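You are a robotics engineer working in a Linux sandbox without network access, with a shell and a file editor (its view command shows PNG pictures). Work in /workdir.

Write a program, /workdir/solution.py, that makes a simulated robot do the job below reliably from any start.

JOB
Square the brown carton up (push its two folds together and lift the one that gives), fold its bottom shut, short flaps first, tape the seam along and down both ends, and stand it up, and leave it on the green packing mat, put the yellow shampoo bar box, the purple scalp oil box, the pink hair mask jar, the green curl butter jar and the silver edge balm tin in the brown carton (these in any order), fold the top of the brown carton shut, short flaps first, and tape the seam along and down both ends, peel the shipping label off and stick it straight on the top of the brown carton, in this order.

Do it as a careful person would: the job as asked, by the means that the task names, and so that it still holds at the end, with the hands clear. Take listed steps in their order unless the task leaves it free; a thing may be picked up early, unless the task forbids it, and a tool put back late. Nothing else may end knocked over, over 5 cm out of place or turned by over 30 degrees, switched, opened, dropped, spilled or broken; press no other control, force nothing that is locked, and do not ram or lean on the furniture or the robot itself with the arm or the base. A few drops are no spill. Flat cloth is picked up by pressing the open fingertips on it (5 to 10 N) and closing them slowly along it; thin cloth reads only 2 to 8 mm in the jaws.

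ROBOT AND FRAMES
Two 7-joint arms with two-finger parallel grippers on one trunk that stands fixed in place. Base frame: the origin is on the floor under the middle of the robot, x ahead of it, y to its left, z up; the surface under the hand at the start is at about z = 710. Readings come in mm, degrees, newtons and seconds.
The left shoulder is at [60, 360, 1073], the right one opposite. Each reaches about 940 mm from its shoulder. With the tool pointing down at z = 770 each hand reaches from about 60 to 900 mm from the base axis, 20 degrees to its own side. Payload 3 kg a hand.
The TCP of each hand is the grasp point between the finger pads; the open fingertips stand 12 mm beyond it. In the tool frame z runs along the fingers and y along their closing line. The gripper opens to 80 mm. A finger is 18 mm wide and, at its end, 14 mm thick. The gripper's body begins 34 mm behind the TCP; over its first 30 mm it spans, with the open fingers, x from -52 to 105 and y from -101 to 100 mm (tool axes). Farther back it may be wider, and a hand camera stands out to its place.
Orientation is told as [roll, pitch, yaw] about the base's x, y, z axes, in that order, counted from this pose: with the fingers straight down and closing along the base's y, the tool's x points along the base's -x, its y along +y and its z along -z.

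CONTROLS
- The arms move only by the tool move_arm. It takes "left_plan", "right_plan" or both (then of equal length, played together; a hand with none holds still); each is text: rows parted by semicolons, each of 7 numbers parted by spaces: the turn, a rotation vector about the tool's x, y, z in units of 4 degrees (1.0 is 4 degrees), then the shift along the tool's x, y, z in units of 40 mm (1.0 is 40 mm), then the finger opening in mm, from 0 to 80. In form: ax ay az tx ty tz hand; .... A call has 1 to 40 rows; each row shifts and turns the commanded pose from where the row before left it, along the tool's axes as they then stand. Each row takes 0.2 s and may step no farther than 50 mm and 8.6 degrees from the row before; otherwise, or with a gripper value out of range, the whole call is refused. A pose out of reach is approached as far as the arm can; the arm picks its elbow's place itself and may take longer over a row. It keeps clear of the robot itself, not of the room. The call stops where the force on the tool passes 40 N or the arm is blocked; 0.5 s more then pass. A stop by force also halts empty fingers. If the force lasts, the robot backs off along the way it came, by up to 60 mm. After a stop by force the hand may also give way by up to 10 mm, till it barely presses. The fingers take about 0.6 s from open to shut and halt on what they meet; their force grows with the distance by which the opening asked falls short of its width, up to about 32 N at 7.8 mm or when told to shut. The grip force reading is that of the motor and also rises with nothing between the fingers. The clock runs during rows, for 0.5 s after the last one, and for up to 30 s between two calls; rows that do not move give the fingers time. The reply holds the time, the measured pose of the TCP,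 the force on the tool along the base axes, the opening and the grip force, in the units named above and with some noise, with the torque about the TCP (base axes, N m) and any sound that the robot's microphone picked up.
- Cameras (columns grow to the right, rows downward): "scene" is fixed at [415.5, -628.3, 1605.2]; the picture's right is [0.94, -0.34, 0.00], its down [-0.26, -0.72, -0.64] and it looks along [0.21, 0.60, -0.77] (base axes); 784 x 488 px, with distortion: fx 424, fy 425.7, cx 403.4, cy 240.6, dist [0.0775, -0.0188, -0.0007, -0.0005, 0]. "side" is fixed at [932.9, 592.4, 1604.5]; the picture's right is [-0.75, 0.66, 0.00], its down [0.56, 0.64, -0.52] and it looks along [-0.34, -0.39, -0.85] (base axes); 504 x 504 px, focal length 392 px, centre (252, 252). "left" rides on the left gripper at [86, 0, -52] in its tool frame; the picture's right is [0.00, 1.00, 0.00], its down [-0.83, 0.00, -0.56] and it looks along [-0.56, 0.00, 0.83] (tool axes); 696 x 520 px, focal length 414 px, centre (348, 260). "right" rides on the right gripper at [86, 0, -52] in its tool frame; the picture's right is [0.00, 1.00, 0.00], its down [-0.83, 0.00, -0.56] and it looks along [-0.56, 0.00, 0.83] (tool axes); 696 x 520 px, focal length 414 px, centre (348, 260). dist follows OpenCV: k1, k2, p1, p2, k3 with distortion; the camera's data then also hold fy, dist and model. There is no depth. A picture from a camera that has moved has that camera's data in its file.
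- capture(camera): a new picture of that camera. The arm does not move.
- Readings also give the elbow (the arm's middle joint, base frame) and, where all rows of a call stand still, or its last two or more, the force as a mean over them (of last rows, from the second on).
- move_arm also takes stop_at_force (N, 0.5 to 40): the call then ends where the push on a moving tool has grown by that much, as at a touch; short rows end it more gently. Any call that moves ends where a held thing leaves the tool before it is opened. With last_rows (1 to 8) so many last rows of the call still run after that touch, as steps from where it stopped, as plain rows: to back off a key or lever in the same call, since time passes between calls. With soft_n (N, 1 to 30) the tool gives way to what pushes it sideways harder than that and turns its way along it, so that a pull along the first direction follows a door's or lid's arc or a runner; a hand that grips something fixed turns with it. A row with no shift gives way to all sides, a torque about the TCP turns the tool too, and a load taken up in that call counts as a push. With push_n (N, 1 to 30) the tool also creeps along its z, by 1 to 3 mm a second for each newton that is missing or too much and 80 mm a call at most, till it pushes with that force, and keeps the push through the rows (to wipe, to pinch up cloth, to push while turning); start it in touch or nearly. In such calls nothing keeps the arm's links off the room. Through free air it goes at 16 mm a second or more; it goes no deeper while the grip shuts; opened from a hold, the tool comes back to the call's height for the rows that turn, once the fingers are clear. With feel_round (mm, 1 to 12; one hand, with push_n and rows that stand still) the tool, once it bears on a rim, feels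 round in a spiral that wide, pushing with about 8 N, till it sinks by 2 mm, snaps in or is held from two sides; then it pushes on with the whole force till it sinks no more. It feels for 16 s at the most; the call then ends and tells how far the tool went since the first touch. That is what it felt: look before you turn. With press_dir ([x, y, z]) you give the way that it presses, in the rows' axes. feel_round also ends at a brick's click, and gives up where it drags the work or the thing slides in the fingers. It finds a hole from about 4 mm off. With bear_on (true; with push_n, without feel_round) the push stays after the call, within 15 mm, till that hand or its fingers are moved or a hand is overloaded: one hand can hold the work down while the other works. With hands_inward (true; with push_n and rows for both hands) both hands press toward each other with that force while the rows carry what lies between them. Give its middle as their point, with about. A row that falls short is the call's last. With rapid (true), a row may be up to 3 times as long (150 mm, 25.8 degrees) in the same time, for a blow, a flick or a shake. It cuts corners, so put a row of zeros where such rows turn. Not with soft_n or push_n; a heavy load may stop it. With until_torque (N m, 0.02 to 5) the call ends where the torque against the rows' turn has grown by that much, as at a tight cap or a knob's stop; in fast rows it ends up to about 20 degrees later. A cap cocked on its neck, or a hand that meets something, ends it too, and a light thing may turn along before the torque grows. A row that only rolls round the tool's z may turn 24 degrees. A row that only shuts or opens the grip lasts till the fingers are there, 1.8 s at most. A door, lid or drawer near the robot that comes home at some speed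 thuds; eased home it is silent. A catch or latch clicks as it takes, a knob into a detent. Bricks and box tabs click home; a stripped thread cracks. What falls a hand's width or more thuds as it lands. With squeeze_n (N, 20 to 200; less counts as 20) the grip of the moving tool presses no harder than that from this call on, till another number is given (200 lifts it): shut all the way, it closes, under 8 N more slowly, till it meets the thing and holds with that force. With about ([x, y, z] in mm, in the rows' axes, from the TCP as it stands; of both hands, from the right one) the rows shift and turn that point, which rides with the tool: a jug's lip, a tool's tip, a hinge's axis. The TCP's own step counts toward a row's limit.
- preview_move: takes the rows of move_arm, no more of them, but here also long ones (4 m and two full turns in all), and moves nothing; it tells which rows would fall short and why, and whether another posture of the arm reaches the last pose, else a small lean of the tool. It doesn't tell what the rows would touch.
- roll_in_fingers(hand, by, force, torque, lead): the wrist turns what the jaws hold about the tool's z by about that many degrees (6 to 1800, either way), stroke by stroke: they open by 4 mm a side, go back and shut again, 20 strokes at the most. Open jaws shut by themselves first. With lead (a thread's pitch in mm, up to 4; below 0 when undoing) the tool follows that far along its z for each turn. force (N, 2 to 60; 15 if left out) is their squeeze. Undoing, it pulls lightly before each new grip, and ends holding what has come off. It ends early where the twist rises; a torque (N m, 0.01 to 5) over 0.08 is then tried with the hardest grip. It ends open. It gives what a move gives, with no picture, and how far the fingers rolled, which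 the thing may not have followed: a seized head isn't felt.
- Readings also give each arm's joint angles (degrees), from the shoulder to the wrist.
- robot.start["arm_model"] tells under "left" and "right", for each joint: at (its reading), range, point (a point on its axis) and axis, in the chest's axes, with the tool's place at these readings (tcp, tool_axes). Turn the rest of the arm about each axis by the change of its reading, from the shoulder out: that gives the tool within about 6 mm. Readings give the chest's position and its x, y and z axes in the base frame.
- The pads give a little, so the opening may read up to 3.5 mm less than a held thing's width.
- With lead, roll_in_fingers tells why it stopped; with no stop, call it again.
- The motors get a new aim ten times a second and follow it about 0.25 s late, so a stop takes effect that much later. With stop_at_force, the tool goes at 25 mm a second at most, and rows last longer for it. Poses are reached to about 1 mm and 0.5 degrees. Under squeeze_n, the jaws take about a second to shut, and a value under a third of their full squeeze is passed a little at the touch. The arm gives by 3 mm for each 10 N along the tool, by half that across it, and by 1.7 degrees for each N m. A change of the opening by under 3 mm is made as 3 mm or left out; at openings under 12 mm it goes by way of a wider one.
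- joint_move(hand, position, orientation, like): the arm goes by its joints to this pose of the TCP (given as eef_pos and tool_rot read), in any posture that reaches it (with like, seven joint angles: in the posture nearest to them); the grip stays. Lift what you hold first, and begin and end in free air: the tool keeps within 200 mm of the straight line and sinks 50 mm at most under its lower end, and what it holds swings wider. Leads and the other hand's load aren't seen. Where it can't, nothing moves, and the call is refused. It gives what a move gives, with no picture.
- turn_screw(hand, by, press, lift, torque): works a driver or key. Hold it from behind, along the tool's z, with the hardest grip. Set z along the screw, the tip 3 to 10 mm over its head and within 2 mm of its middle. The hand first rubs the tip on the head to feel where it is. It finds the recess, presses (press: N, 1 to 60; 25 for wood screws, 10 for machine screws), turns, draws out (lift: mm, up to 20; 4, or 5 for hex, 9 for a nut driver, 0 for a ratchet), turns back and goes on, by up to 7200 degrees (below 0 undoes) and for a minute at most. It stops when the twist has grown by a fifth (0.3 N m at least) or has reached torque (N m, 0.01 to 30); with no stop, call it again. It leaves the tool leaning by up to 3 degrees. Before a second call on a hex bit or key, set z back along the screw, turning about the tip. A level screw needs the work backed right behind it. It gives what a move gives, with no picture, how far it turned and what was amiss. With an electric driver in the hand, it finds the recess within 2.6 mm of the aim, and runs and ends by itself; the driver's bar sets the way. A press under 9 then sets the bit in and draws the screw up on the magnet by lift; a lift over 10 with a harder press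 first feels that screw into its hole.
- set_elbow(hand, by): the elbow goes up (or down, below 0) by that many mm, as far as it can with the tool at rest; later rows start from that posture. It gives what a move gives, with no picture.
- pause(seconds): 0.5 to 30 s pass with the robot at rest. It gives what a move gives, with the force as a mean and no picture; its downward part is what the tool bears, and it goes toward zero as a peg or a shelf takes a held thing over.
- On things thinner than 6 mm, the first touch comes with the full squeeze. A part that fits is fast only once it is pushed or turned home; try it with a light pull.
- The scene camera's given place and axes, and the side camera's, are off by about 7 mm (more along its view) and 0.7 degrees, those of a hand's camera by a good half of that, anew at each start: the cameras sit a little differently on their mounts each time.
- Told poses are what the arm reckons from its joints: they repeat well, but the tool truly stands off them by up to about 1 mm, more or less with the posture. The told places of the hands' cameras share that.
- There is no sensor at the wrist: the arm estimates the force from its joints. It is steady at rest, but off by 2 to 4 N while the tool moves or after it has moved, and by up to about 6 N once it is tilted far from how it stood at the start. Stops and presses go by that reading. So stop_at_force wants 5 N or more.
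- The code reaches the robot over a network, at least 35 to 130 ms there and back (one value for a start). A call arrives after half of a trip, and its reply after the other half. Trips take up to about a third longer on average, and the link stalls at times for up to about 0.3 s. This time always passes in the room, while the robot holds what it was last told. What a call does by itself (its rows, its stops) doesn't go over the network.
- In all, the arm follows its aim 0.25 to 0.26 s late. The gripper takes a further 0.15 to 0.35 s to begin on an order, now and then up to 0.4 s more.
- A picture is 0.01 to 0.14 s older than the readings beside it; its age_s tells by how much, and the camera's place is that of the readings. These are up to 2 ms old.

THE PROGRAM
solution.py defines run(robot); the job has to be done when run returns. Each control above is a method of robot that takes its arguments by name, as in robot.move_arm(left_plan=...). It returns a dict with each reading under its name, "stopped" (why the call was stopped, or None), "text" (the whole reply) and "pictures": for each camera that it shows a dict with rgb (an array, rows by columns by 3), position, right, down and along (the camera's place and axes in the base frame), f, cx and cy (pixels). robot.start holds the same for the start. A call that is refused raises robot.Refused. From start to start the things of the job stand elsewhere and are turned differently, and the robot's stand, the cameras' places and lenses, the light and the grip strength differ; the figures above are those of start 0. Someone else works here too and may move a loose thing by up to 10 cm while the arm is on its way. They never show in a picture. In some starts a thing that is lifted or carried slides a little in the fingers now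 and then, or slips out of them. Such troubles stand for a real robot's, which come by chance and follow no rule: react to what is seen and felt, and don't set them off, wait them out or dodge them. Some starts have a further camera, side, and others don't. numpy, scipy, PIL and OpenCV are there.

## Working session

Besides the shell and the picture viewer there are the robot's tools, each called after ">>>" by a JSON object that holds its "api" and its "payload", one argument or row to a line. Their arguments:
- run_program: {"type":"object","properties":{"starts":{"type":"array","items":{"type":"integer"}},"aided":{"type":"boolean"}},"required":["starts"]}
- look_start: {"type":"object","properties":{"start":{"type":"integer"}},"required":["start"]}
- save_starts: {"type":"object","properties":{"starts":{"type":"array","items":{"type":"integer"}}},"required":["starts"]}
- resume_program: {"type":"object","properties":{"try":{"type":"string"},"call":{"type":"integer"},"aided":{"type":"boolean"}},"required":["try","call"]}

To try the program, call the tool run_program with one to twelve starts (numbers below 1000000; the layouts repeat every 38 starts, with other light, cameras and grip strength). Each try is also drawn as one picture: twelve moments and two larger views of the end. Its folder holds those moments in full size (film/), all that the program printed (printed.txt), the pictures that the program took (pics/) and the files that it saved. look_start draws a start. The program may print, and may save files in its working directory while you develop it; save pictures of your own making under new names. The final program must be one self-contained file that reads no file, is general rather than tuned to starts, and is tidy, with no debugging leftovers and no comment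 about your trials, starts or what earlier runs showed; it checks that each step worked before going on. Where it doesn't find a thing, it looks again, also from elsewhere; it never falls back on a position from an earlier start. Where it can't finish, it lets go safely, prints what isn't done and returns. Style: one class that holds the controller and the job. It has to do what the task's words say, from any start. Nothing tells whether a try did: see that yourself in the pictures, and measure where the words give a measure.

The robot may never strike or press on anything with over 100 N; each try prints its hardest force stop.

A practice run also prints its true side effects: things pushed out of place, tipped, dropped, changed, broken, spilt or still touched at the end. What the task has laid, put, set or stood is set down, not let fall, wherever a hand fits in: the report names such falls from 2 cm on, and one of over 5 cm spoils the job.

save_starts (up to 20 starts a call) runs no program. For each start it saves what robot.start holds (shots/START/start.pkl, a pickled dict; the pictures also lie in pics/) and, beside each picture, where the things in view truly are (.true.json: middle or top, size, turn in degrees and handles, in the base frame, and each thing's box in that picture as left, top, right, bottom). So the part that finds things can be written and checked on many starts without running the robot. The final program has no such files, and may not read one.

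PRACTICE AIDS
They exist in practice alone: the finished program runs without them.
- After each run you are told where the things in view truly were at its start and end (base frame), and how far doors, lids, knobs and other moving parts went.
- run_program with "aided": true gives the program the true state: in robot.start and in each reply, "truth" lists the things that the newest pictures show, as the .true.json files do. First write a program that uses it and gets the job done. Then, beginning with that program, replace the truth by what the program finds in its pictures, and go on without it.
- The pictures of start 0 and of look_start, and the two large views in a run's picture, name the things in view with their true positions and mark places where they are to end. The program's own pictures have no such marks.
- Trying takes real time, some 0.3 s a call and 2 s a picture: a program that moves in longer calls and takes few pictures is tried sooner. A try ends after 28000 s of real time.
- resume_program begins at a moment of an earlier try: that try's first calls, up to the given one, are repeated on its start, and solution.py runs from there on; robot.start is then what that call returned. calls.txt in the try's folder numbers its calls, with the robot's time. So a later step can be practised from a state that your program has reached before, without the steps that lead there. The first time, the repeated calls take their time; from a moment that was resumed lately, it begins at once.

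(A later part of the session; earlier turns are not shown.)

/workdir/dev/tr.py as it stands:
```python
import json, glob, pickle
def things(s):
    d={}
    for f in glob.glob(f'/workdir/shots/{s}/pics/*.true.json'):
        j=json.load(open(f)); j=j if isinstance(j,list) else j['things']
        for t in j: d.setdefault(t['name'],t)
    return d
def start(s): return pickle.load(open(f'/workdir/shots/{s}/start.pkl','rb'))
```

```bash
cd /workdir && sed -n 340,673p src/c_job.py
```

```text
            if not np.any((np.abs(body[:, :2] - FEEDER_MIDDLE) < 68).all(1) & (body[:, 2] < 2)):
                break
        return tilted(tilt * share)

    def take_gun(self):
        self.see_gun()
        grip = self.gun_grip()
        self.go(right=grip @ shift(0, 0, -70), jaws={'right': 50})
        self.go(right=grip, step=20)
        self.go(jaws={'right': 0}, rest=4)
        self.go(right=raised(grip, 40), step=15)
        if not 19 < self.opening('right') < 25:
            raise RuntimeError('the hand missed the tape gun')

    def put_gun_back(self):
        grip = self.gun_grip(0.7)
        self.go(right=[shift(-30, 0, 160) @ grip, raised(grip, 30)], step=25)
        self.move(right=raised(grip, -4), step=5, stop_at_force=5)
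        self.go(jaws={'right': 50}, rest=1)
        self.go(right=raised(grip, 120))

    def tape_seam(self, end):
        """Run the gun up the far wall, along the seam and down the near wall, then tip it to cut the tape."""
        seam = self.carton @ shift(0, 0, CREASE[end]) @ rz(180)
        roller = GUN_ROLLER.copy()
        tail = -45

        def gun(u, z, lean=0.0):
            return seam @ shift(u, 0, z) @ GUN_UPRIGHT @ rz(lean) @ shift(*-roller) @ GUN_GRIP

        def roll(*way, step=8, rest=0):
            self.go(right=[gun(*w) for w in way], step=step, swing=3, rest=rest)
            if not 19 < self.opening('right') < 27:
                raise RuntimeError('the tape gun has shifted in the hand')

        def dab(z):
            """A steady push on the far wall would only twist the gun in the jaws; a quick one makes the tape take hold."""
            rips = self.sounds.count('rip')
            for u, up in ((-107, 0), (-103, 4)):
                roll((-125, z + up), step=25)
                roll((u, z + up), step=25)
                roll((-125, z + up), step=25)
                if self.sounds.count('rip') > rips:
                    return

        def press_near(z):
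            return seam @ shift(89, 0, z) @ ry(25) @ shift(-9, 0, 12) @ rz(180) @ DOWN

        def press_far(z, aside=0.0):
            return seam @ rz(180) @ shift(35, 20 + aside, z) @ rx(-25) @ shift(0, -9, 12) @ edgewise(1)

        self.take_gun()
        self.go(press_near(80), raised(self.gun @ GUN_GRIP, 190), jaws={'left': 36}, step=30)
        self.bear_down('left', press_near, -3, 19, step=12)
        self.go(right=[shift(0, -220, 0) @ gun(-135, 0), gun(-135, tail + 5)], step=25)
        self.sounds.clear()
        for z in (tail, -30, -12):
            dab(z)
        roll((-122, 18), (-96, 18), step=15, rest=2)
        free = self.force('right')[2]
        for _ in range(3):
            roll((-94, 10), step=4, rest=2)
            missing = 9 - (self.force('right')[2] - free)
            roller[0] -= np.clip(missing / 2.2, -5, 5)
            if abs(missing) < 3:
                break
        roll((-60, 9.5), (0, 9.5))
        self.go([press_near(40), shift(0, 200, 60) @ press_near(40), press_far(70, 170)], step=25, jaws={'left': 36})
        roll((30, 9.5, 10), (60, 9.5, 22), (90, 9.5, 35))
        self.go(press_far(40), jaws={'left': 80}, step=30)
        self.bear_down('left', press_far, -3, 17)
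        roll((104, 9.5, 44), (115, 8, 50), (124, 2, 62), (126, -6, 78))
        roll((114, -6, 78), (109, -38, 78), step=4)
        self.sounds.clear()
        for lean in (48, 44, 40, 36):
            roll((113, -40, lean))
            if 'snap' in self.sounds:
                break
        roll((135, tail + 2, lean), (145, tail + 20, lean))
        self.go([press_far(60), press_far(120, 200)], [gun(145, 25, lean), shift(30, -190, 0) @ gun(130, 30, 20)], step=25)
        self.put_gun_back()

    # ------------------------------------------------------------------ standing it up

    def stand_upright(self):
        """Tip the carton onto the left fingers, take its upper top flap with the right, and turn it over."""
        base = self.carton
        outer, height = WIDE + BOARD, CREASE['bottom'] + BOARD / 2

        def tipped(angle):
            return base @ shift(0, outer - 1.5, 0) @ rx(-angle) @ shift(0, 1.5 - outer, 0)

        def against(angle, point, normal, R):
            body = inv(base) @ tipped(angle)
            return base @ touch(apply(body, point), body[:3, :3] @ normal, R)

        def press(angle, gap):
            return against(angle, [0, outer - 16, height + gap], [0, 0, 1], edgewise(1, 22))

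        def push(angle, gap=0.0):
            return against(angle, [0, -outer - gap, 162], [0, -1, 0], edgewise(-1, 45))

        def catch(angle, gap=0.0):
            if angle <= 50:
                return against(angle, [0, outer + gap, height - 22], [0, 1, 0], edgewise(1, 45))
            edge = apply(inv(base) @ tipped(angle), [0, outer, height])
            return base @ shift(*edge) @ edgewise(1, 45) @ shift(9, 0, 10)

        self.go(press(0, 50), raised(push(0, 40), 100), jaws=dict.fromkeys(HANDS, 80))
        self.go(press(0, 5), push(0, 10), step=25)
        free = self.force('left')[2]
        self.go(press(0, -1.5), push(0, 1), step=4, rest=2)
        gap = -1.5 + np.clip((self.force('left')[2] - free - 5) * 0.3, -3, 3)
        angles = (0, 5, 10, 15, 20)
        self.go([press(a, gap) for a in angles], [push(a, 1 - a / 20) for a in angles], step=6)
        self.go([press(20, 40), shift(0, 130, 0) @ press(20, 40), shift(0, 40, 20) @ catch(41), catch(41)], step=25)
        self.go(right=[push(a) for a in (26, 32, 36, 39)], step=6)
        self.go(right=push(39, 50), step=20)
        self.go([catch(a) for a in (45, 50, 55, 60)], step=6)

        crease = shift(0, -WIDE - BOARD / 2, FLAP)
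        grip = crease @ shift(0, 0, -61) @ ry(20) @ rx(180) @ DOWN
        held = tipped(60) @ crease @ rx(-22) @ inv(crease)
        self.go(right=[shift(0, -60, 90) @ held @ grip, held @ grip @ shift(0, 0, -60)], step=25)
        self.go(right=held @ grip, step=15)
        self.pinch_flap('right')
        self.go([shift(0, 45, 45) @ catch(60), shift(0, 110, 200) @ catch(60)], raised(self.aim['right'], 10), step=25)
        goal = self.spot('across')
        start, end = apply(held, [0, 0, 114]), goal[:3, 3] + [0, 0, 80]
        path = []
        for t in np.linspace(0, 1, 7)[1:]:
            place = start * (1 - t) + end * t + [0, 0, 55 * sind(180 * t)]
            path.append(shift(*place) @ rz(yaw_of(base) * (1 - t) + 90 * t) @ rx(-82 - 98 * t) @ shift(0, 0, -114) @ grip)
        self.go(self.parking(1), path[0], step=30)
        self.go(right=path[1:], step=20, swing=5)
        self.set_down('right', 25)
        self.go(jaws={'right': 40}, rest=1)
        self.go(right=raised(self.aim['right'], 100))
        self.carton = goal

    # ------------------------------------------------------------------ filling

    def open_wide(self):
        """Bend all four top flaps outward, so that the hand gets down to the floor of the carton."""
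        hands = self.pinch_longs('top')
        self.swivel('top', hands, self.spot('along') @ rz(179.9))
        frame = self.carton @ shift(0, 0, CREASE['top'])
        self.go(*[[long_pinch(frame, s, 62, a) for a in (12, 24, 35)] for s in hands], step=10, swing=4)
        self.wait(3)
        self.go(*[[long_pinch(frame, s, 62, a) for a in (24, 12)] for s in hands], step=10, swing=4)
        self.swivel('top', hands, self.spot('across'), (12.0, 3.0))
        self.let_go_of_longs()
        self.see_carton('open')
        frame = self.carton @ rz(-90) @ shift(0, 0, CREASE['top'] - 2)
        angles = [0, 15, 30, 45, 60, 75, 90, 100, 110, 120, 130, 140]
        self.pair(lambda s: raised(inner_face(frame, s, 0, 15), 100), opening=80)
        self.pair(lambda s: inner_face(frame, s, 0, 10), step=25)
        self.pair(lambda s, a: inner_face(frame, s, a), angles, step=12)
        self.wait(3)
        self.pair(lambda s, a: inner_face(frame, s, a), [125, 110, 95, 80, 65], step=15)

    def room(self, name, grip):
        """How far the left arm in this grasp stays from the carton, the other goods and what stands behind the mat."""
        balls = arm_spheres(grip)
        if balls is None or arm_spheres(self.over(grip)) is None:
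            return -np.inf
        boxes = [(self.carton @ shift(0, 0, 90), [LONG + 5, WIDE + 22, 90]),
                 (self.carton @ shift(0, 0, 106), [LONG + FLAP + 4, WIDE + 4, 12]),
                 (shift(self.mat[0] + 200, self.mat[1] - 115, TABLE) @ ry(36) @ shift(100, 0, 160), [100, 215, 170])]
        boxes += [(raised(T, -GOODS[n][2] / 2), np.array(GOODS[n]) / 2 * (1 if 'box' in n else [0.9, 0.9, 1]))
                  for n, T in self.goods.items() if n != name]
        return min([clearance(balls, *box) for box in boxes] + [(balls[:, 2] - balls[:, 3]).min() - TABLE + 12])

    def plan_pick(self, name, place, leans=(LEAN, 0, 22, 30, 38, -13, -22, -30), tilts=(0, -12, 12, -22, 22)):
        """The score, yaw, lean and tilt of the best grasp: one with room, and like the one that loading needs."""
        length, width, _ = GOODS[name]
        yaws = np.arange(-360, 361, 180) + yaw_of(place) if length > width else np.arange(-240, 121, 15)
        plans = [(-np.inf, 0, LEAN, 0)]
        for yaw, lean, tilt in itertools.product(filter(lambda a: wrist_allows(place, a), yaws), leans, tilts):
            room = self.room(name, grasp(place, yaw, lean, tilt))
            score = min(room, 20) + min(room - 8, 0) - 0.35 * abs(lean - LEAN) - 0.6 * abs(tilt) - 0.02 * abs(yaw)
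            plans.append((score, yaw, lean, tilt))
        return max(plans)

    @staticmethod
    def over(grip):
        """A pose well above a grasp, drawn in toward the shoulder where the arm is stretched."""
        away = grip[:2, 3] - SHOULDER[:2]
        return shift(*(-away / norm(away) * np.clip(norm(away) - 760, 0, 60)), 200) @ grip

    def carry_pose(self, yaw):
        return shift(min(self.carton[0, 3] - 40, 600), self.carton[1, 3] + 290, 985) @ rz(yaw) @ DOWN

    def pick(self, name):
        """Take one of the goods with the left hand and lift it. Returns the yaw, lean and tilt of the grasp."""
        self.see_good(name)
        score, *pose = self.plan_pick(name, self.goods[name])
        if score == -np.inf:
            raise RuntimeError('the %s is out of reach' % name)
        grip = grasp(self.goods[name], *pose)
        self.go([self.carry_pose(pose[0] / 2), self.over(grip), raised(grip, 45)], jaws={'left': 80})
        self.go(grip, step=15)
        self.go(jaws={'left': 0}, rest=1)
        self.go([raised(grip, 45), self.over(grip)])
        if abs(self.opening('left') - GOODS[name][1] + 1.5) > 5:
            raise RuntimeError('the hand missed the %s' % name)
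        return pose

    def set_nearer(self, name, yaw, lean, tilt):
        """Put a thing that could only be taken askew down on a free spot, for a better grasp."""
        def merit(plan):
            place, turned = plan
            return min(self.room(name, grasp(place, turned, lean, tilt)), self.plan_pick(name, place, [LEAN], [0])[0])

        spots = [(self.mat[0] + x, self.mat[1] + 172, MAT) for x in range(-115, 60, 35)] + self.vacated
        spots = [raised(shift(*p), GOODS[name][2]) for p in spots]
        plans = [(p @ rz(a), a) for p in spots for a in range(-195, 121, 15) if wrist_allows(p, a)]
        place, turned = max(plans, key=merit)
        grip = grasp(place, turned, lean, tilt)
        self.go([self.carry_pose((yaw + turned) / 2), self.over(grip), raised(grip, 20)])
        self.move(raised(grip, -4), step=5, stop_at_force=6)
        self.go(jaws={'left': 80}, rest=1)
        self.go([raised(grip, 45), self.over(grip), self.carry_pose(turned / 2)])
        self.goods[name] = place

    def load(self, name):
        width = GOODS[name][1]
        yaw, lean, tilt = self.pick(name)
        if abs(lean - LEAN) > 18 or tilt:
            self.set_nearer(name, yaw, lean, tilt)
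            yaw = self.pick(name)[0]
        place = self.goods.pop(name)
        self.vacated.append((*place[:2, 3], place[2, 3] - GOODS[name][2]))
        along, tilt, lowest = SLOTS[name]

        def slot(z):
            return self.carton @ rz(-90) @ shift(7, along, z - MAT) @ rx(tilt) @ ry(LEAN) @ DOWN

        self.go([self.carry_pose(yaw / 2), slot(970), slot(860)])
        self.go(slot(lowest + 35), step=15)
        self.move(slot(lowest), step=5, stop_at_force=6)
        self.go(jaws={'left': width + 8}, rest=1)
        self.go([slot(830), slot(970)], step=25)

    def fill(self):
        for name in SLOTS:
            self.see_carton('wide')
            self.load(name)

    def raise_shorts(self):
        """Get under the short flaps, which lie flat outside, and bring them upright."""
        frame = self.carton @ rz(-90) @ shift(0, 0, CREASE['top'] - 4)

        def under(side, angle, gap=0.0, out=0.0, up=0.0):
            return outer_face(frame @ shift(0, side * out, up), side, LONG, angle, 64, np.interp(angle, [-60, 20], [35, 25]), gap)

        self.pair(lambda s: under(s, -88, 4, 28, 150), opening=80)
        self.pair(lambda s, out: under(s, -88, 4, out), [28, 0], step=25)
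        self.pair(under, [-80, -65, -50, -35, -15, 0, 15, 30, 45], step=10)
        self.wait(3)
        self.pair(lambda s, v: under(s, *v), [(25,), (5,), (-15, 10), (-15, 10, 20, 90)], step=20)

    # ------------------------------------------------------------------ label

    def stick_label(self):
        """Peel the label by its overhanging end, lay it along the right half of the top, and press it on."""
        self.see_label()
        feed = self.label
        steep = np.interp(norm(feed[:2, 3] - SHOULDER[:2] * [1, -1]), [420, 500], [67, 55])

        def lower_tip(frame, x, z, opening=0.0, tilt=steep):
            return frame @ shift(x, 0, z) @ ry(tilt - 90) @ shift(opening / 2, 0, 12) @ edgewise(-1)

        top = self.carton @ shift(-3, -33, CREASE['top'] + 2)

        def dab(x, z):
            return top @ shift(x + 3, 0, z) @ rz(-15) @ rx(-30) @ shift(0, 9, 12) @ edgewise(1)

        self.go(self.parking(1), lower_tip(feed, -68, 100, 40), jaws={'left': 8, 'right': 40})
        self.go(right=lower_tip(feed, -68, 20, 40), step=25)
        self.go(right=[lower_tip(feed, x, z, 40) for x, z in ((-68, -16), (-47, -16), (-43, 4), (-35, 23))], step=8)
        for opening in (20, 0):
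            self.go(right=lower_tip(feed, -35, 23, opening), jaws={'right': opening}, step=4, rest=1)
        self.go(right=[lower_tip(feed, x, z) for x, z in ((-20, 50), (0, 80), (0, 170))], step=10)
        self.go(right=[lower_tip(top, -5, 150, 0, 50), lower_tip(top, -2, 100, 0, 45)], step=25)
        self.go(right=[lower_tip(top, x, z, 0, 45) for x, z in ((-2, 84), (-22, 60), (-33, 36), (-37, 20))], step=5)
        # The glue holds on to the lower finger, so the other hand keeps the label down while that finger draws out.
        self.go([shift(30, 150, 40) @ dab(40, 20), dab(40, 20), dab(40, 6)], step=30)
        self.bear_down('left', lambda z: dab(40, z), -2, 9, step=2)
        self.go(right=lower_tip(top, -37, 20, 16, 45), jaws={'right': 16}, step=4, rest=2)
        self.go(right=[lower_tip(top, x, z, 16, 45) for x, z in ((-55, 19), (-70, 21))], step=6)
        self.move(right=[top @ shift(0, y, z) @ inv(top) @ self.aim['right'] for y, z in ((-60, 25), (-200, 170))])
        for x in (0, -38):
            self.go([raised(self.aim['left'], 14), dab(x, 12), dab(x, 5)], step=20)
            self.bear_down('left', lambda z: dab(x, z), -2, 9, step=2)
        self.go([dab(-38, 30), shift(0, 150, 130) @ dab(0, 30)])

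    def push_onto_mat(self):
        """A carton that was drawn over the near edge of the mat, to be within reach, is pushed back."""
        corners = apply(self.carton, [(-LONG - BOARD, side * (WIDE + BOARD), 0) for side in SIDES])
        if corners[:, 0].min() > self.mat[0] - MAT_HALF[0]:
            return
        goal = on_mat(self.mat[0] - 22, self.carton[1, 3])

        def push(frame, gap=0.0):
            return frame @ shift(-LONG - BOARD - 9 - gap, 0, CREASE['top'] - 12) @ DOWN

        self.go(right=raised(push(self.carton, 15), 90), jaws={'right': 80})
        self.go(right=push(self.carton, 15), step=20)
        self.go(right=[push(blend(self.carton, goal, t)) for t in (0, 0.5, 1)], step=6, swing=2)
        self.go(right=[push(goal, 20), raised(push(goal, 20), 90)], step=20)
        self.carton = goal

    # ------------------------------------------------------------------ the job

    def steps(self):
        look = self.see_carton
        return [('find the things', self.survey),
                ('square the carton up', self.align_flat, self.square_up, lambda: look('lying'), self.stand_bottom_up),
                ('fold the bottom', lambda: look('tube'), lambda: self.fold_shorts('bottom'), lambda: look('tube'),
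                 lambda: self.turn_lengthwise('bottom'), lambda: look('tube'), lambda: self.fold_longs('bottom')),
                ('tape the bottom', lambda: look('bottom roof'), lambda: self.tape_seam('bottom')),
                ('stand the carton up', lambda: look('bottom shut'), self.stand_upright),
                ('put the goods in', lambda: look('open'), self.open_wide, self.fill),
                ('fold the top', lambda: look('wide'), self.raise_shorts, lambda: look('open'), lambda: self.fold_shorts('top'),
                 lambda: look('open'), lambda: self.turn_lengthwise('top'), lambda: look('open'), lambda: self.fold_longs('top')),
                ('tape the top', lambda: look('top roof'), lambda: self.tape_seam('top')),
                ('stick the label on', lambda: look('top shut'), self.stick_label, lambda: look('top shut')),
                ('leave the carton on the mat', self.push_onto_mat, lambda: look('top shut'))]

    def run(self):
        for name, *parts in self.steps():
            for part in parts:
                part()
```

```bash
cd /workdir && cat src/z_dev.py; cat dev/mk.sh dev/ds.py dev/v1.py dev/v2.py dev/v3.py dev/mont.py dev/lg.sh
```

```text
import pickle, sys, traceback
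NAMES = {'silver tin': 'silver edge balm tin', 'yellow box': 'yellow shampoo bar box', 'pink jar': 'pink hair mask jar', 'purple box': 'purple scalp oil box', 'green jar': 'green curl butter jar'}
def r1(v, n=0): return str(np.round(np.asarray(v, float), n).tolist() if n else np.round(np.asarray(v, float)).astype(int).tolist()).replace(' ', '')
class Aided(Packer):
    count = 0
    def __init__(s, robot):
        super().__init__(robot); s.logf = open('log.txt', 'w'); s.known = {}; s.fresh = {}; s.learn()
    def log(s, *a): print(*a, file=s.logf, flush=True)
    def learn(s):
        s.fresh = {t['name']: t for t in s.now.get('truth') or []}
        for n, t in s.fresh.items():
            if n in s.known and 'carton' not in n and 'gun' not in n and 'centre' in t and t['centre'][2] < 740 and norm(np.subtract(t['centre'], s.known[n]['centre'])) > 3:
                s.log('MOVED', n, r1(s.known[n]['centre']), r1(t['centre']), t.get('tilt'))
        s.known.update(s.fresh)
    def state(s):
        d = s.fresh; c = d.get('brown carton'); g = d.get('red tape gun')
        o = ['C%s y%.0f t%.0f' % (r1(c['centre']), c['yaw'], c['tilt'])] if c else []
        o += sorted(''.join(w[0] for w in n.split()[2:]) + '=%.0f' % t['now'] for n, t in d.items() if 'now' in t and abs(t['now']) > 1.5 and n[13:] not in ('back wall',))
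        if g and g['centre'][2] > 741: o.append('G%s t%.0f' % (r1(g['centre']), g['tilt']))
        g = d.get('shipping label')
        if g and abs(g['centre'][2] - 785) > 1: o.append('LAB%s y%.0f t%.0f' % (r1(g['centre']), g['yaw'], g['tilt']))
        return ' '.join(o)
    def note(s, reply):
        super().note(reply); s.learn()
        f = sys._getframe(1); names = []
        while f and len(names) < 6:
            if f.f_code.co_name not in ('move', 'go', 'pair', 'roll', '<lambda>', 'wait', 'note', 'lift'): names.append('%s:%d' % (f.f_code.co_name, f.f_lineno))
            f = f.f_back
        extra = [l for l in reply['text'].split('\n') if not l.startswith(('left_', 'right_', 'time', 'chest', 'left joints', 'right joints', 'stops so', 'pict', 'truth'))]
        s.log('%5.0f %-18s' % (reply['time_s'], names[0]), ' | '.join('%s F%s M%s o%.1f' % (r1(reply[h + '_eef_pos']), r1(s.force(h)), r1(s.moment(h)[1], 2), s.opening(h)) for h in HANDS), s.state(), ' '.join(extra)[:200])
        if reply['stopped'] and 'as much as was asked' not in reply['text'] or 'short' in reply['text']:
            s.log('      q', r1(reply['left_joint angles']), r1(reply['right_joint angles']))
    def shot(s, cam, tag):
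        r = s.robot.capture(camera=cam); s.now = {**s.now, **r}; s.learn(); p = r['pictures'][cam]
        s.count += 1; name = '%03d_%s_%s' % (s.count, tag.replace(' ', '-'), cam)
        cv2.imwrite(name + '.png', np.asarray(p['rgb'])[:, :, ::-1])
        pickle.dump({'pic': {k: p[k] for k in p if k != 'rgb'}, 'truth': r.get('truth'), 'tool': {h: s.tool(h) for h in HANDS}, 'guess': s.carton, 'opening': {h: s.opening(h) for h in HANDS}}, open(name + '.pkl', 'wb'))
        return p
    def survey(s):
        view = lambda y: shift(440, y, 1090) @ ry(12) @ DOWN
        s.go(view(430), view(-370)); s.shot('left', 'survey'); s.shot('right', 'survey')
        s.go(view(130)); s.shot('left', 'survey')
        s.go(view(430), view(-30)); s.shot('right', 'survey')
        s.mat = np.array(s.known['green packing mat']['top'][:2])
        s.carton = s.true_carton('flat', s.known)
        t = s.known['shipping label']; s.label = shift(*t['centre'][:2], 785) @ rz(t['yaw'] + 90)
    def true_carton(s, state, d):
        g = lambda n: np.array(d['brown carton' + n]['centre'][:2]) if 'brown carton' + n in d else None
        f, b, l, r = g(''), g(' back wall'), g(' left wall'), g(' right wall')
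        if state == 'flat':
            c = d.get('brown carton')
            if c: return on_mat(*(f + rz(c['yaw'])[:2, 0] * 75), c['yaw'] + 90)
            if b is None:
                t = d['brown carton back top flap']; ax = np.array([-t['axis'][1], t['axis'][0]]); b = np.array(t['pivot'][:2]) + 50.5 * ax
            else: ax = d['brown carton back wall']['axis']
            yaw = np.degrees(np.arctan2(-ax[1], -ax[0]))
            return on_mat(*(b + rz(yaw)[:2, 1] * 75), yaw)
        if state == 'lying' and 'brown carton' not in d:
            ax = d['brown carton back wall']['axis']; return on_mat(*b, wrap(np.degrees(np.arctan2(-ax[1], -ax[0])), 180))
        c = d['brown carton']
        if state == 'lying': return on_mat(*((f + b) / 2 if b is not None else f), c['yaw'] + 90)
        n = rz(c['yaw'])[:2, 1]; other = [p for p in (b, l, r) if p is not None][0]
        mid = (f + b) / 2 if b is not None else (l + r) / 2 if l is not None and r is not None else f + n * np.sign((other - f) @ n) * 76.75
        like = 90 if abs(wrap(yaw_of(s.carton), 180)) > 45 else 0
        return on_mat(*mid, like + wrap(c['yaw'] - like, 180))
    def see_carton(s, state):
        s.step_back(); d = {}
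        for h in HANDS: s.shot(h, state); d.update(s.fresh)
        if 'brown carton' not in d: s.shot('side', state); d.update(s.fresh)
        old = s.carton; s.carton = s.true_carton(state, d); s.fresh = d
        s.log('LOOK', state, r1(s.carton[:2, 3]), '%.1f' % yaw_of(s.carton), 'off', r1((s.carton - old)[:2, 3]), '%.0f' % wrap(yaw_of(s.carton) - yaw_of(old)), s.state())
    def see_gun(s):
        x, y = s.known['red tape gun']['centre'][:2]
        s.go(right=shift(x - 70, y, 985) @ ry(16) @ DOWN); s.shot('right', 'gun')
        t = s.known['red tape gun']; s.gun = shift(*t['centre'][:2], 739) @ rz(t['yaw'])
    def see_label(s):
        x, y = s.known['shipping label']['centre'][:2]
        s.go(right=shift(x - 10, y, 960) @ ry(16) @ DOWN); s.shot('right', 'label')
        t = s.known['shipping label']; s.label = shift(*t['centre'][:2], 785) @ rz(t['yaw'] + 90)
    def see_good(s, name):
        x, y = s.goods[name][:2, 3] if name in s.goods else s.known[NAMES[name]]['centre'][:2]
        s.go(shift(min(x - 10, 730), y, 990) @ ry(16) @ DOWN); s.shot('left', name)
        todo = list(SLOTS)[list(SLOTS).index(name):]
        s.goods = {n: shift(*s.known[NAMES[n]]['centre'][:2], s.known[NAMES[n]]['centre'][2] + GOODS[n][2] / 2) @ rz(s.known[NAMES[n]]['yaw']) for n in todo}
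    def load(s, name):
        super().load(name)
        s.go(s.carton @ rz(-90) @ shift(0, 0, 270) @ ry(20) @ DOWN); s.shot('left', 'inside')
        s.log('IN', [(n, r1(apply(inv(s.carton), s.fresh[N]['centre'])), s.fresh[N]['tilt']) for n, N in NAMES.items() if N in s.fresh and n not in s.goods])
def run(robot):
    b = Aided(robot)
    try: b.run(); print('DONE')
    except RuntimeError as e:
        print('FAILED', e, [(f.name, f.lineno) for f in traceback.extract_tb(e.__traceback__)[2:5] if f.name != '<lambda>']); b.log('FAILED', e)
        for c in ('scene', 'side'): b.shot(c, 'failed')
#!/bin/bash
# dev/mk.sh experiment.py : solution.py = program + dev + experiment
cd /workdir; cat src/a_geo.py $( [ -f src/b_vision.py ] && echo src/b_vision.py ) src/c_job.py src/z_dev.py $1 > solution.py && python -c "import solution"
"""datasets"""
import sys, glob, pickle, json, os; sys.path.insert(0,'/workdir/dev')
import cv2, numpy as np, tr
def shots(starts, cams=('left','right')):
    for s in starts:
        st=tr.start(s); T=tr.things(s)
        for c in cams:
            j=json.load(open(f'/workdir/shots/{s}/pics/000_{c}.true.json')); j=j if isinstance(j,list) else j['things']
            yield s,c,st['pictures'][c],T,{t['name'] for t in j}
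def item(f):
    d=pickle.load(open(f,'rb')); p=dict(d['pic']); p['rgb']=cv2.imread(f[:-4]+'.png')[:,:,::-1]; d['pic']=p
    d['T']={t['name']:t for t in d['truth'] or []}; d['file']=f; d['hand']=f[:-4].split('_')[-1]; d['tag']=os.path.basename(f).split('_')[1]
    return d
def run(r): return [item(f) for f in sorted(glob.glob(f'/workdir/runs/{r}/[0-9]*.pkl')) if f.endswith(('left.pkl','right.pkl'))]
def proj(p,P):
    d=np.asarray(P,float)-p['position']; z=d@p['along']
    return np.stack([p['cx']+p['f']*(d@p['right'])/z,p['cy']+p['f']*(d@p['down'])/z],-1)
exec(open('/workdir/src/a_geo.py').read()); exec(open('/workdir/src/b_vision.py').read())
import sys, time; sys.path.insert(0,'/workdir/dev'); import ds, tr
class Z: pass
src=open('/workdir/src/z_dev.py').read(); a=src.index('    def true_carton'); b=src.index('    def see_carton'); exec('class Z:\n'+src[a:b])
def fl(T,end):
    g=lambda n: T.get('brown carton %s %s flap'%(n,end),{}).get('now')
    return [g(n) for n in ('left','right','front','back')]
def shape_of(tag,T,seen_top):
    if tag in('flat','lying'): return tag
    end='top' if tag in('open','wide') or 'top' in tag else 'bottom'
    f=fl(T,end); sh=[x for x in f[:2] if x is not None]; lo=[x for x in f[2:] if x is not None]
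    s=np.mean(sh) if sh else 90; l=np.mean(lo) if lo else 0
    return (end, -82 if s<-45 else 0 if s<30 else 90, -12 if l<-6 else 0 if l<30 else 52 if l<70 else 90)
if __name__=='__main__':
  for r in sys.argv[1:]:
    D=ds.run(r); s=int(r.split('start')[1]); TT=tr.things(s); tm=np.array(TT['green packing mat']['top'][:2])
    for d in D: d['v']=read_picture(d['pic'])
    sv=[d for d in D if d['tag']=='survey']; t0=time.time()
    mat=find_mat([d['v'] for d in sv]); m0=mat-tm
    sc,C=find_flat([d['v'] for d in sv],mat); sight=[]
    def add(ds_,parts):
        global mat,mounts
        for d in ds_: sight.append((d['hand'],d['v'].told,mat_edges(d['v'],mat,parts)))
        mat,mounts=calibrate(sight,mat)
        for d in D: d['v'].pose=d['v'].told@mounts[d['hand']]
    add(sv,placed(C,carton_parts('flat'))); sc,C=find_flat([d['v'] for d in sv],mat)
    z=Z(); K={}
    for d in sv: K.update(d['T'])
    G=z.true_carton('flat',K); f1=lambda v:' '.join('%.1f'%x for x in v)
    print(r,'mat0',f1(m0),'mat',f1(mat-tm),'flat %.2f'%sc,f1(np.r_[(C-G)[:2,3],wrap(yaw_of(C)-yaw_of(G))]),'t %.1f'%(time.time()-t0))
    P=[(a,b) for a,b in zip(D,D[1:]) if a['hand']=='left' and b['hand']=='right' and a['tag']==b['tag'] and a['tag']!='survey']; o=[]
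    for a,b in P:
        T={**a['T'],**b['T']}; z.carton=a['guess']; tag=a['tag']
        try: G=z.true_carton(tag,T)
        except Exception: continue
        sh=shape_of(tag,T,0); vs=[a['v'],b['v']]; t0=time.time()
        mis,C,sk=fit_carton(vs,mat,sh,[a['guess']])
        if len(sight)<12: add((a,b),placed(C,carton_parts(sh))); mis,C,sk=fit_carton(vs,mat,sh,[C])
        e=np.r_[(C-G)[:2,3],wrap(yaw_of(C)-yaw_of(G),180)]; x=''
        if len(sh)==3:
            f=fl(T,sh[0]); f=f[:2] if abs(wrap(yaw_of(C),180))>45 else f[2:]
            x=' %s/%s'%([int(facing_flap(v,C,sk,sh[0])) for v in vs],[None if q is None else int(q) for q in f])
        o.append('%s %s s%.0f m%.0f%s'%(tag[:8],f1(e),sk,mis*1000,x.replace(', ',',')))
    print(' | '.join(o)); print('  mat',f1(mat-tm),[f1(np.r_[M[:3,3],Rotation.from_matrix(M[:3,:3]).as_rotvec(degrees=True)]) for M in mounts.values()],'t %.1f'%(time.time()-t0))
exec(open('/workdir/dev/v1.py').read().split("if __name__")[0])
runs='055_start0 062_start1 067_start4 067_start6 064_start8 067_start11 064_start19 064_start20 064_start28 067_start33'.split()
def cal(r):
    D=ds.run(r); s=int(r.split('start')[1]); tm=np.array(tr.things(s)['green packing mat']['top'][:2])
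    for d in D: d['v']=read_picture(d['pic'])
    sv=[d for d in D if d['tag']=='survey']; mat=tm.copy(); z=Z(); K={}
    for d in sv: K.update(d['T'])
    items=[(d,placed(z.true_carton('flat',K),carton_parts('flat'))) for d in sv]
    for a,b in [(a,b) for a,b in zip(D,D[1:]) if a['hand']=='left' and b['hand']=='right' and a['tag']==b['tag'] and a['tag']!='survey'][:6]:
        T={**a['T'],**b['T']}; z.carton=a['guess']
        try: parts=placed(z.true_carton(a['tag'],T),carton_parts(shape_of(a['tag'],T,0)))
        except Exception: continue
        items+=[(a,parts),(b,parts)]
    for it in range(2):
        sight=[(d['hand'],d['v'].told,mat_edges(d['v'],mat,p)) for d,p in items]; mat,mounts=calibrate(sight,mat)
        for d in D: d['v'].pose=d['v'].told@mounts[d['hand']]
    return D,mat,tm,mounts,sight
if __name__=='__main__':
  crops=[]
  for r in runs:
    D,mat,tm,mounts,sight=cal(r); o=[]
    for h in HANDS:
        d=[d for d in D if d['hand']==h and d['tag']=='survey'][1]; v=d['v']; T=d['tool'][h]; op=d['opening'][h]
        uv=project(v,apply(T,[(x,s*op/2,12) for s in SIDES for x in (9,-9)])); im=d['pic']['rgb'][:,:,::-1].copy()
        im=cv2.resize(im,None,fx=2,fy=2,interpolation=cv2.INTER_CUBIC)
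        for p in uv: cv2.circle(im,tuple(np.int32(p*2+0.5)),3,(0,0,255),-1)
        crops.append(np.hstack([im[740:900,300:460],im[740:900,932:1092]]))
        M=mounts[h]; o.append(r1:=np.round(np.r_[M[:3,3],Rotation.from_matrix(M[:3,:3]).as_rotvec(degrees=True)],1).tolist())
    print(r,np.round(mat-tm,1),o,sum(len(s[2]) for s in sight))
  cv2.imwrite('/workdir/v/m.png',np.vstack([np.hstack(crops[i:i+4]) for i in range(0,20,4)]))
exec(open('/workdir/dev/v2.py').read().split("if __name__")[0])
def draw(im,v,parts,col):
    for p in parts:
        h=cv2.convexHull(np.int32(project(v,p)*32+8)); cv2.polylines(im,[h],True,col,1,cv2.LINE_AA,4)
ims=[]
for r,tags in (('067_start6',('top-roof','lying')),):
    D,mat,tm,mounts,sight=cal(r); z=Z()
    for tag in tags:
        a,b=[d for d in D if d['tag']==tag][:2]; T={**a['T'],**b['T']}; z.carton=a['guess']; G=z.true_carton(tag,T); sh=shape_of(tag,T,0)
        mis,C,sk=fit_carton([a['v'],b['v']],mat,sh,[a['guess']]); print([(n[13:],t['centre']) for n,t in T.items() if 'wall' in n or n=='brown carton'],C[:2,3],yaw_of(C),sk)
        for d in (a,b):
            im=cv2.resize(d['pic']['rgb'][:,:,::-1],None,fx=2,fy=2,interpolation=cv2.INTER_CUBIC)
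            draw(im,d['v'],placed(C,carton_parts(sh,sk)),(0,255,255)); ims.append(cv2.rotate(im,cv2.ROTATE_180)[330:850,300:1100])
cv2.imwrite('/workdir/v/m.png',np.vstack([np.hstack(ims[i:i+2]) for i in (0,2)]))
import sys
from PIL import Image, ImageDraw
# usage: mont.py out cols scale rot files...
out,cols,scale,rot=sys.argv[1],int(sys.argv[2]),float(sys.argv[3]),int(sys.argv[4])
ims=[]
for f in sys.argv[5:]:
    im=Image.open(f).convert('RGB')
    if rot: im=im.rotate(rot,expand=True)
    im=im.resize((int(im.width*scale),int(im.height*scale)),Image.LANCZOS)
    ImageDraw.Draw(im).text((4,4),f.split('/')[-1],fill=(0,255,255))
    ims.append(im)
w=max(i.width for i in ims);h=max(i.height for i in ims)
W=Image.new('RGB',(w*cols,h*((len(ims)+cols-1)//cols)))
for i,im in enumerate(ims): W.paste(im,((i%cols)*w,(i//cols)*h))
W.save(out)
#!/bin/bash
# dev/lg.sh run from to [hand L|R|B]
sed -n "/$2/,/$3/p" /workdir/runs/$1/log.txt | sed 's/  */ /g; s/ o79.9//g; s/ o80.0//g; s/the force on the tool //; s/ (the readings.*//; s/; the commanded.*//' | { case "$4" in R) sed 's/ \[[^|]*| / /';; L) sed 's/ | \[[^ ]* F[^ ]* M[^ ]*\( o[0-9.]*\)\?/ /';; *) cat;; esac; } | cut -c1-${5:-170}
```

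```bash
cd /workdir; cat dev/mock.py; ls runs | tail -30
```

```text
"""kinematic mock: python dev/mock.py starts..."""
import sys; sys.path.insert(0,'/workdir/dev')
exec(open('/workdir/src/a_geo.py').read()); exec(open('/workdir/src/c_job.py').read())
import tr, aik, chk
NAMES = {'silver tin': 'silver edge balm tin', 'yellow box': 'yellow shampoo bar box', 'pink jar': 'pink hair mask jar', 'purple box': 'purple scalp oil box', 'green jar': 'green curl butter jar'}
def stack():
    f=sys._getframe(2); n=[]
    while f: n.append((f.f_code.co_name,f.f_lineno)); f=f.f_back
    return [x for x in n if x[0] not in ('move','go','pair','roll','<lambda>','wait','note','lift','move_arm','<genexpr>','<listcomp>','opening','force','moment','step_back','unwind','travel')]
class Rob:
    class Refused(Exception): pass
    def __init__(s,k):
        s.start=tr.start(k); s.T={}; s.rows=[]; s.t=0; s.op={h:80 for h in HANDS}
        for h in HANDS:
            r,p,y=s.start[h+'_tool_rot']; s.T[h]=shift(*s.start[h+'_eef_pos'])@rz(y)@ry(p)@rx(r)@DOWN
    def reply(s):
        d={'text':'','stopped':None,'time_s':s.t}
        for h in HANDS:
            d[h+'_eef_pos']=s.T[h][:3,3].tolist(); d[h+'_tool_rot']=Rotation.from_matrix((s.T[h]@DOWN)[:3,:3]).as_euler('xyz',degrees=True).tolist()
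            d[h+'_force']=[0,0,0]; d[h+'_moment']=[0,0,0]; d[h+'_opening']=s.op[h]; d[h+'_joint angles']=[0]*7
        return d
    def move_arm(s,left_plan=None,right_plan=None,**o):
        P={h:[np.array(r.split(),float) for r in p.split(';')] for h,p in zip(HANDS,(left_plan,right_plan)) if p}
        n={len(p) for p in P.values()}; assert len(n)==1; n=n.pop(); assert n<=40
        st=stack(); tag='%s:%d'%(st[0][0],st[0][1])+('<'+st[1][0] if st[1][0]!='run' else '')
        for i in range(n):
            for h,p in P.items():
                r=p[i]; assert norm(r[:3])*4<=8.6 and norm(r[3:6])*40<=50 and 0<=r[6]<=80,(tag,r)
                D=shift(*r[3:6]*40); D[:3,:3]=Rotation.from_rotvec(np.radians(r[:3]*4)).as_matrix(); s.T[h]=s.T[h]@D; s.op[h]=r[6]
            s.rows.append((tag,dict(s.T),dict(s.op),set(P)))
        s.t+=0.2*n+0.6
        return s.reply()
    def pause(s,seconds): s.t+=seconds; return s.reply()
class Mock(Packer):
    def __init__(s,rob,k): super().__init__(rob); s.tr=tr.things(k); s.first=True; s.n=0
    def opening(s,h):
        n=[x[0] for x in stack()]
        if 'pick' in n: return GOODS[s.cur][1]-1.5
        return 22 if 'tape_seam' in n else 3
    def force(s,h):
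        n=stack()[0][0]
        if n=='bear_down': f=sys._getframe(1); return np.array([0,0,f.f_locals['push'] if 'free' in f.f_locals else 0.])
        return np.array([0,0,14. if n in('align_flat','tape_seam') else 0])
    def moment(s,h):
        return np.zeros(3)
    def note(s,r):
        super().note(r); s.sounds+=['rip','snap']
    def survey(s):
        d=s.tr; s.mat=np.array(d['green packing mat']['top'][:2]); c=d.get('brown carton')
        if c: s.carton=on_mat(*(np.array(c['centre'][:2])+rz(c['yaw'])[:2,0]*75),c['yaw']+90)
        else: s.carton=on_mat(*s.mat,10)
        t=d['shipping label']; s.label=shift(*t['centre'][:2],785)@rz(t['yaw']+90)
    def see_carton(s,state):
        s.step_back()
        if state!='flat' and state!='lying':
            like=90 if abs(wrap(yaw_of(s.carton),180))>45 else 0
            s.carton=on_mat(*s.carton[:2,3],like+wrap(yaw_of(s.carton)-like,180))
    def see_gun(s):
        t=s.tr.get('red tape gun',{'centre':[s.mat[0]-40,s.mat[1]-295],'yaw':0}); x,y=t['centre'][:2]
        s.go(right=shift(x-70,y,985)@ry(16)@DOWN); s.gun=shift(x,y,739)@rz(t['yaw'])
    def see_label(s):
        t=s.tr['shipping label']; x,y=t['centre'][:2]
        s.go(right=shift(x-10,y,960)@ry(16)@DOWN); s.label=shift(x,y,785)@rz(t['yaw']+90)
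    def see_good(s,name):
        again=getattr(s,'cur',0)==name; s.cur=name
        if again: print('restage',name,s.goods[name][:2,3]-s.mat,yaw_of(s.goods[name]),s.plan_pick(name,s.goods[name])); return
        x,y=s.tr[NAMES[name]]['centre'][:2]
        s.go(shift(min(x-10,730),y,990)@ry(16)@DOWN)
        todo=list(SLOTS)[list(SLOTS).index(name):]
        s.goods={n:shift(*s.tr[NAMES[n]]['centre'][:2],TABLE+GOODS[n][2])@rz(s.tr[NAMES[n]]['yaw']) for n in todo}
def armballs(h,T,op,q):
    return np.vstack([chk.world(T,chk.hand_spheres(op)),chk.arm_spheres(h,aik.rd(h,q))])
def check(k,Mock=Mock):
    rob=Rob(k); m=Mock(rob,k); out=[]
    try: m.run()
    except RuntimeError as e: out.append('ERR %s'%e)
    rows=rob.rows; Q={}
    for h in HANDS:
        idx=[i for i,r in enumerate(rows) if h in r[3]]; qs={}; bad={}; prev=None
        for i in idx:
            A,mg=aik.aik(h,rows[i][1][h],4)
            kk=(np.abs(A[:,0])<110)&(np.abs(A[:,2])<110); A,mg=A[kk],mg[kk]
            if len(A) and prev is not None:
                D=np.abs(A[:,None]-prev[None]); D[:,:,[0,2]]*=0.4; near=D.max(2).min(1)<30
                if near.any(): A,mg=A[near],mg[near]
                else: bad.setdefault(rows[i][0]+' JUMP',0)
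            if not len(A): bad[rows[i][0]]=-1; prev=None; continue
            if mg.max()<3: bad.setdefault(rows[i][0],round(mg.max()))
            prev=A[mg>min(mg.max()-1,2)]; qs[i]=A[(np.minimum(mg,15)-0.1*np.abs(A[:,2])-0.05*np.abs(A[:,4])).argmax()]
        out+=['%s %s=%d'%(h[0],t,v) for t,v in bad.items()]; Q[h]=qs
    cur={}; near={}
    for i,r in enumerate(rows):
        for h in HANDS:
            if i in Q[h]: cur[h]=armballs(h,r[1][h],r[2][h],Q[h][i])
        if len(cur)==2:
            c=chk.ss(cur['left'],cur['right'])
            if c<12: near[r[0]]=min(near.get(r[0],99),c)
    out+=['LR %s=%d'%x for x in near.items()]
    return out,rob.t,m.mat
if __name__=='__main__':
    import collections; agg=collections.OrderedDict()
    for k in map(int,sys.argv[1:]):
        out,t,mat=check(k)
        for o in out: a,_,b=o.partition('='); agg.setdefault(a,[]).append('%d(%s)'%(k,b))
    print('t',t)
    for a,v in agg.items(): print(a,' '.join(v) if len(v)<14 else '%d x: '%len(v)+' '.join(v[:8]))
059_start1
059_start19
059_start28
060_start0
061_start0
061_start1
061_start19
061_start28
062_start0
062_start1
062_start19
062_start20
062_start28
063_start0
064_start11
064_start19
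064_start20
064_start28
064_start4
064_start8
065_start11
066_start11
067_start11
067_start33
067_start4
067_start6
068_start11
069_start11
070_start33
070_start6
```

```bash
cd /workdir && ls runs/062_start1 | tr '\n' ' ' | sed 's/[0-9a-z_-]*\.pkl //g'; python dev/mont.py v/m.png 2 0.85 180 runs/064_start20/00[1-4]_survey*.png
```

```text
001_survey_left.png 002_survey_right.png 003_survey_left.png 004_survey_right.png 005_flat_left.png 006_flat_right.png 007_flat_left.png 008_flat_right.png 009_flat_left.png 010_flat_right.png 011_lying_left.png 012_lying_right.png 013_tube_left.png 014_tube_right.png 015_tube_left.png 016_tube_right.png 017_tube_left.png 018_tube_right.png 019_bottom-roof_left.png 020_bottom-roof_right.png 021_gun_right.png 022_bottom-shut_left.png 023_bottom-shut_right.png 024_open_left.png 025_open_right.png 026_open_left.png 027_open_right.png 028_wide_left.png 029_wide_right.png 030_silver-tin_left.png 031_inside_left.png 032_wide_left.png 033_wide_right.png 034_yellow-box_left.png 035_inside_left.png 036_wide_left.png 037_wide_right.png 038_pink-jar_left.png 039_inside_left.png 040_wide_left.png 041_wide_right.png 042_purple-box_left.png 043_inside_left.png 044_wide_left.png 045_wide_right.png 046_green-jar_left.png 047_inside_left.png 048_wide_left.png 049_wide_right.png 050_open_left.png 051_open_right.png 052_open_left.png 053_open_right.png 054_open_left.png 055_open_right.png 056_top-roof_left.png 057_top-roof_right.png 058_gun_right.png 059_top-shut_left.png 060_top-shut_right.png 061_label_right.png 062_top-shut_left.png 063_top-shut_right.png 064_top-shut_left.png 065_top-shut_right.png calls.txt film film.png log.txt pics printed.txt solution.py 
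```

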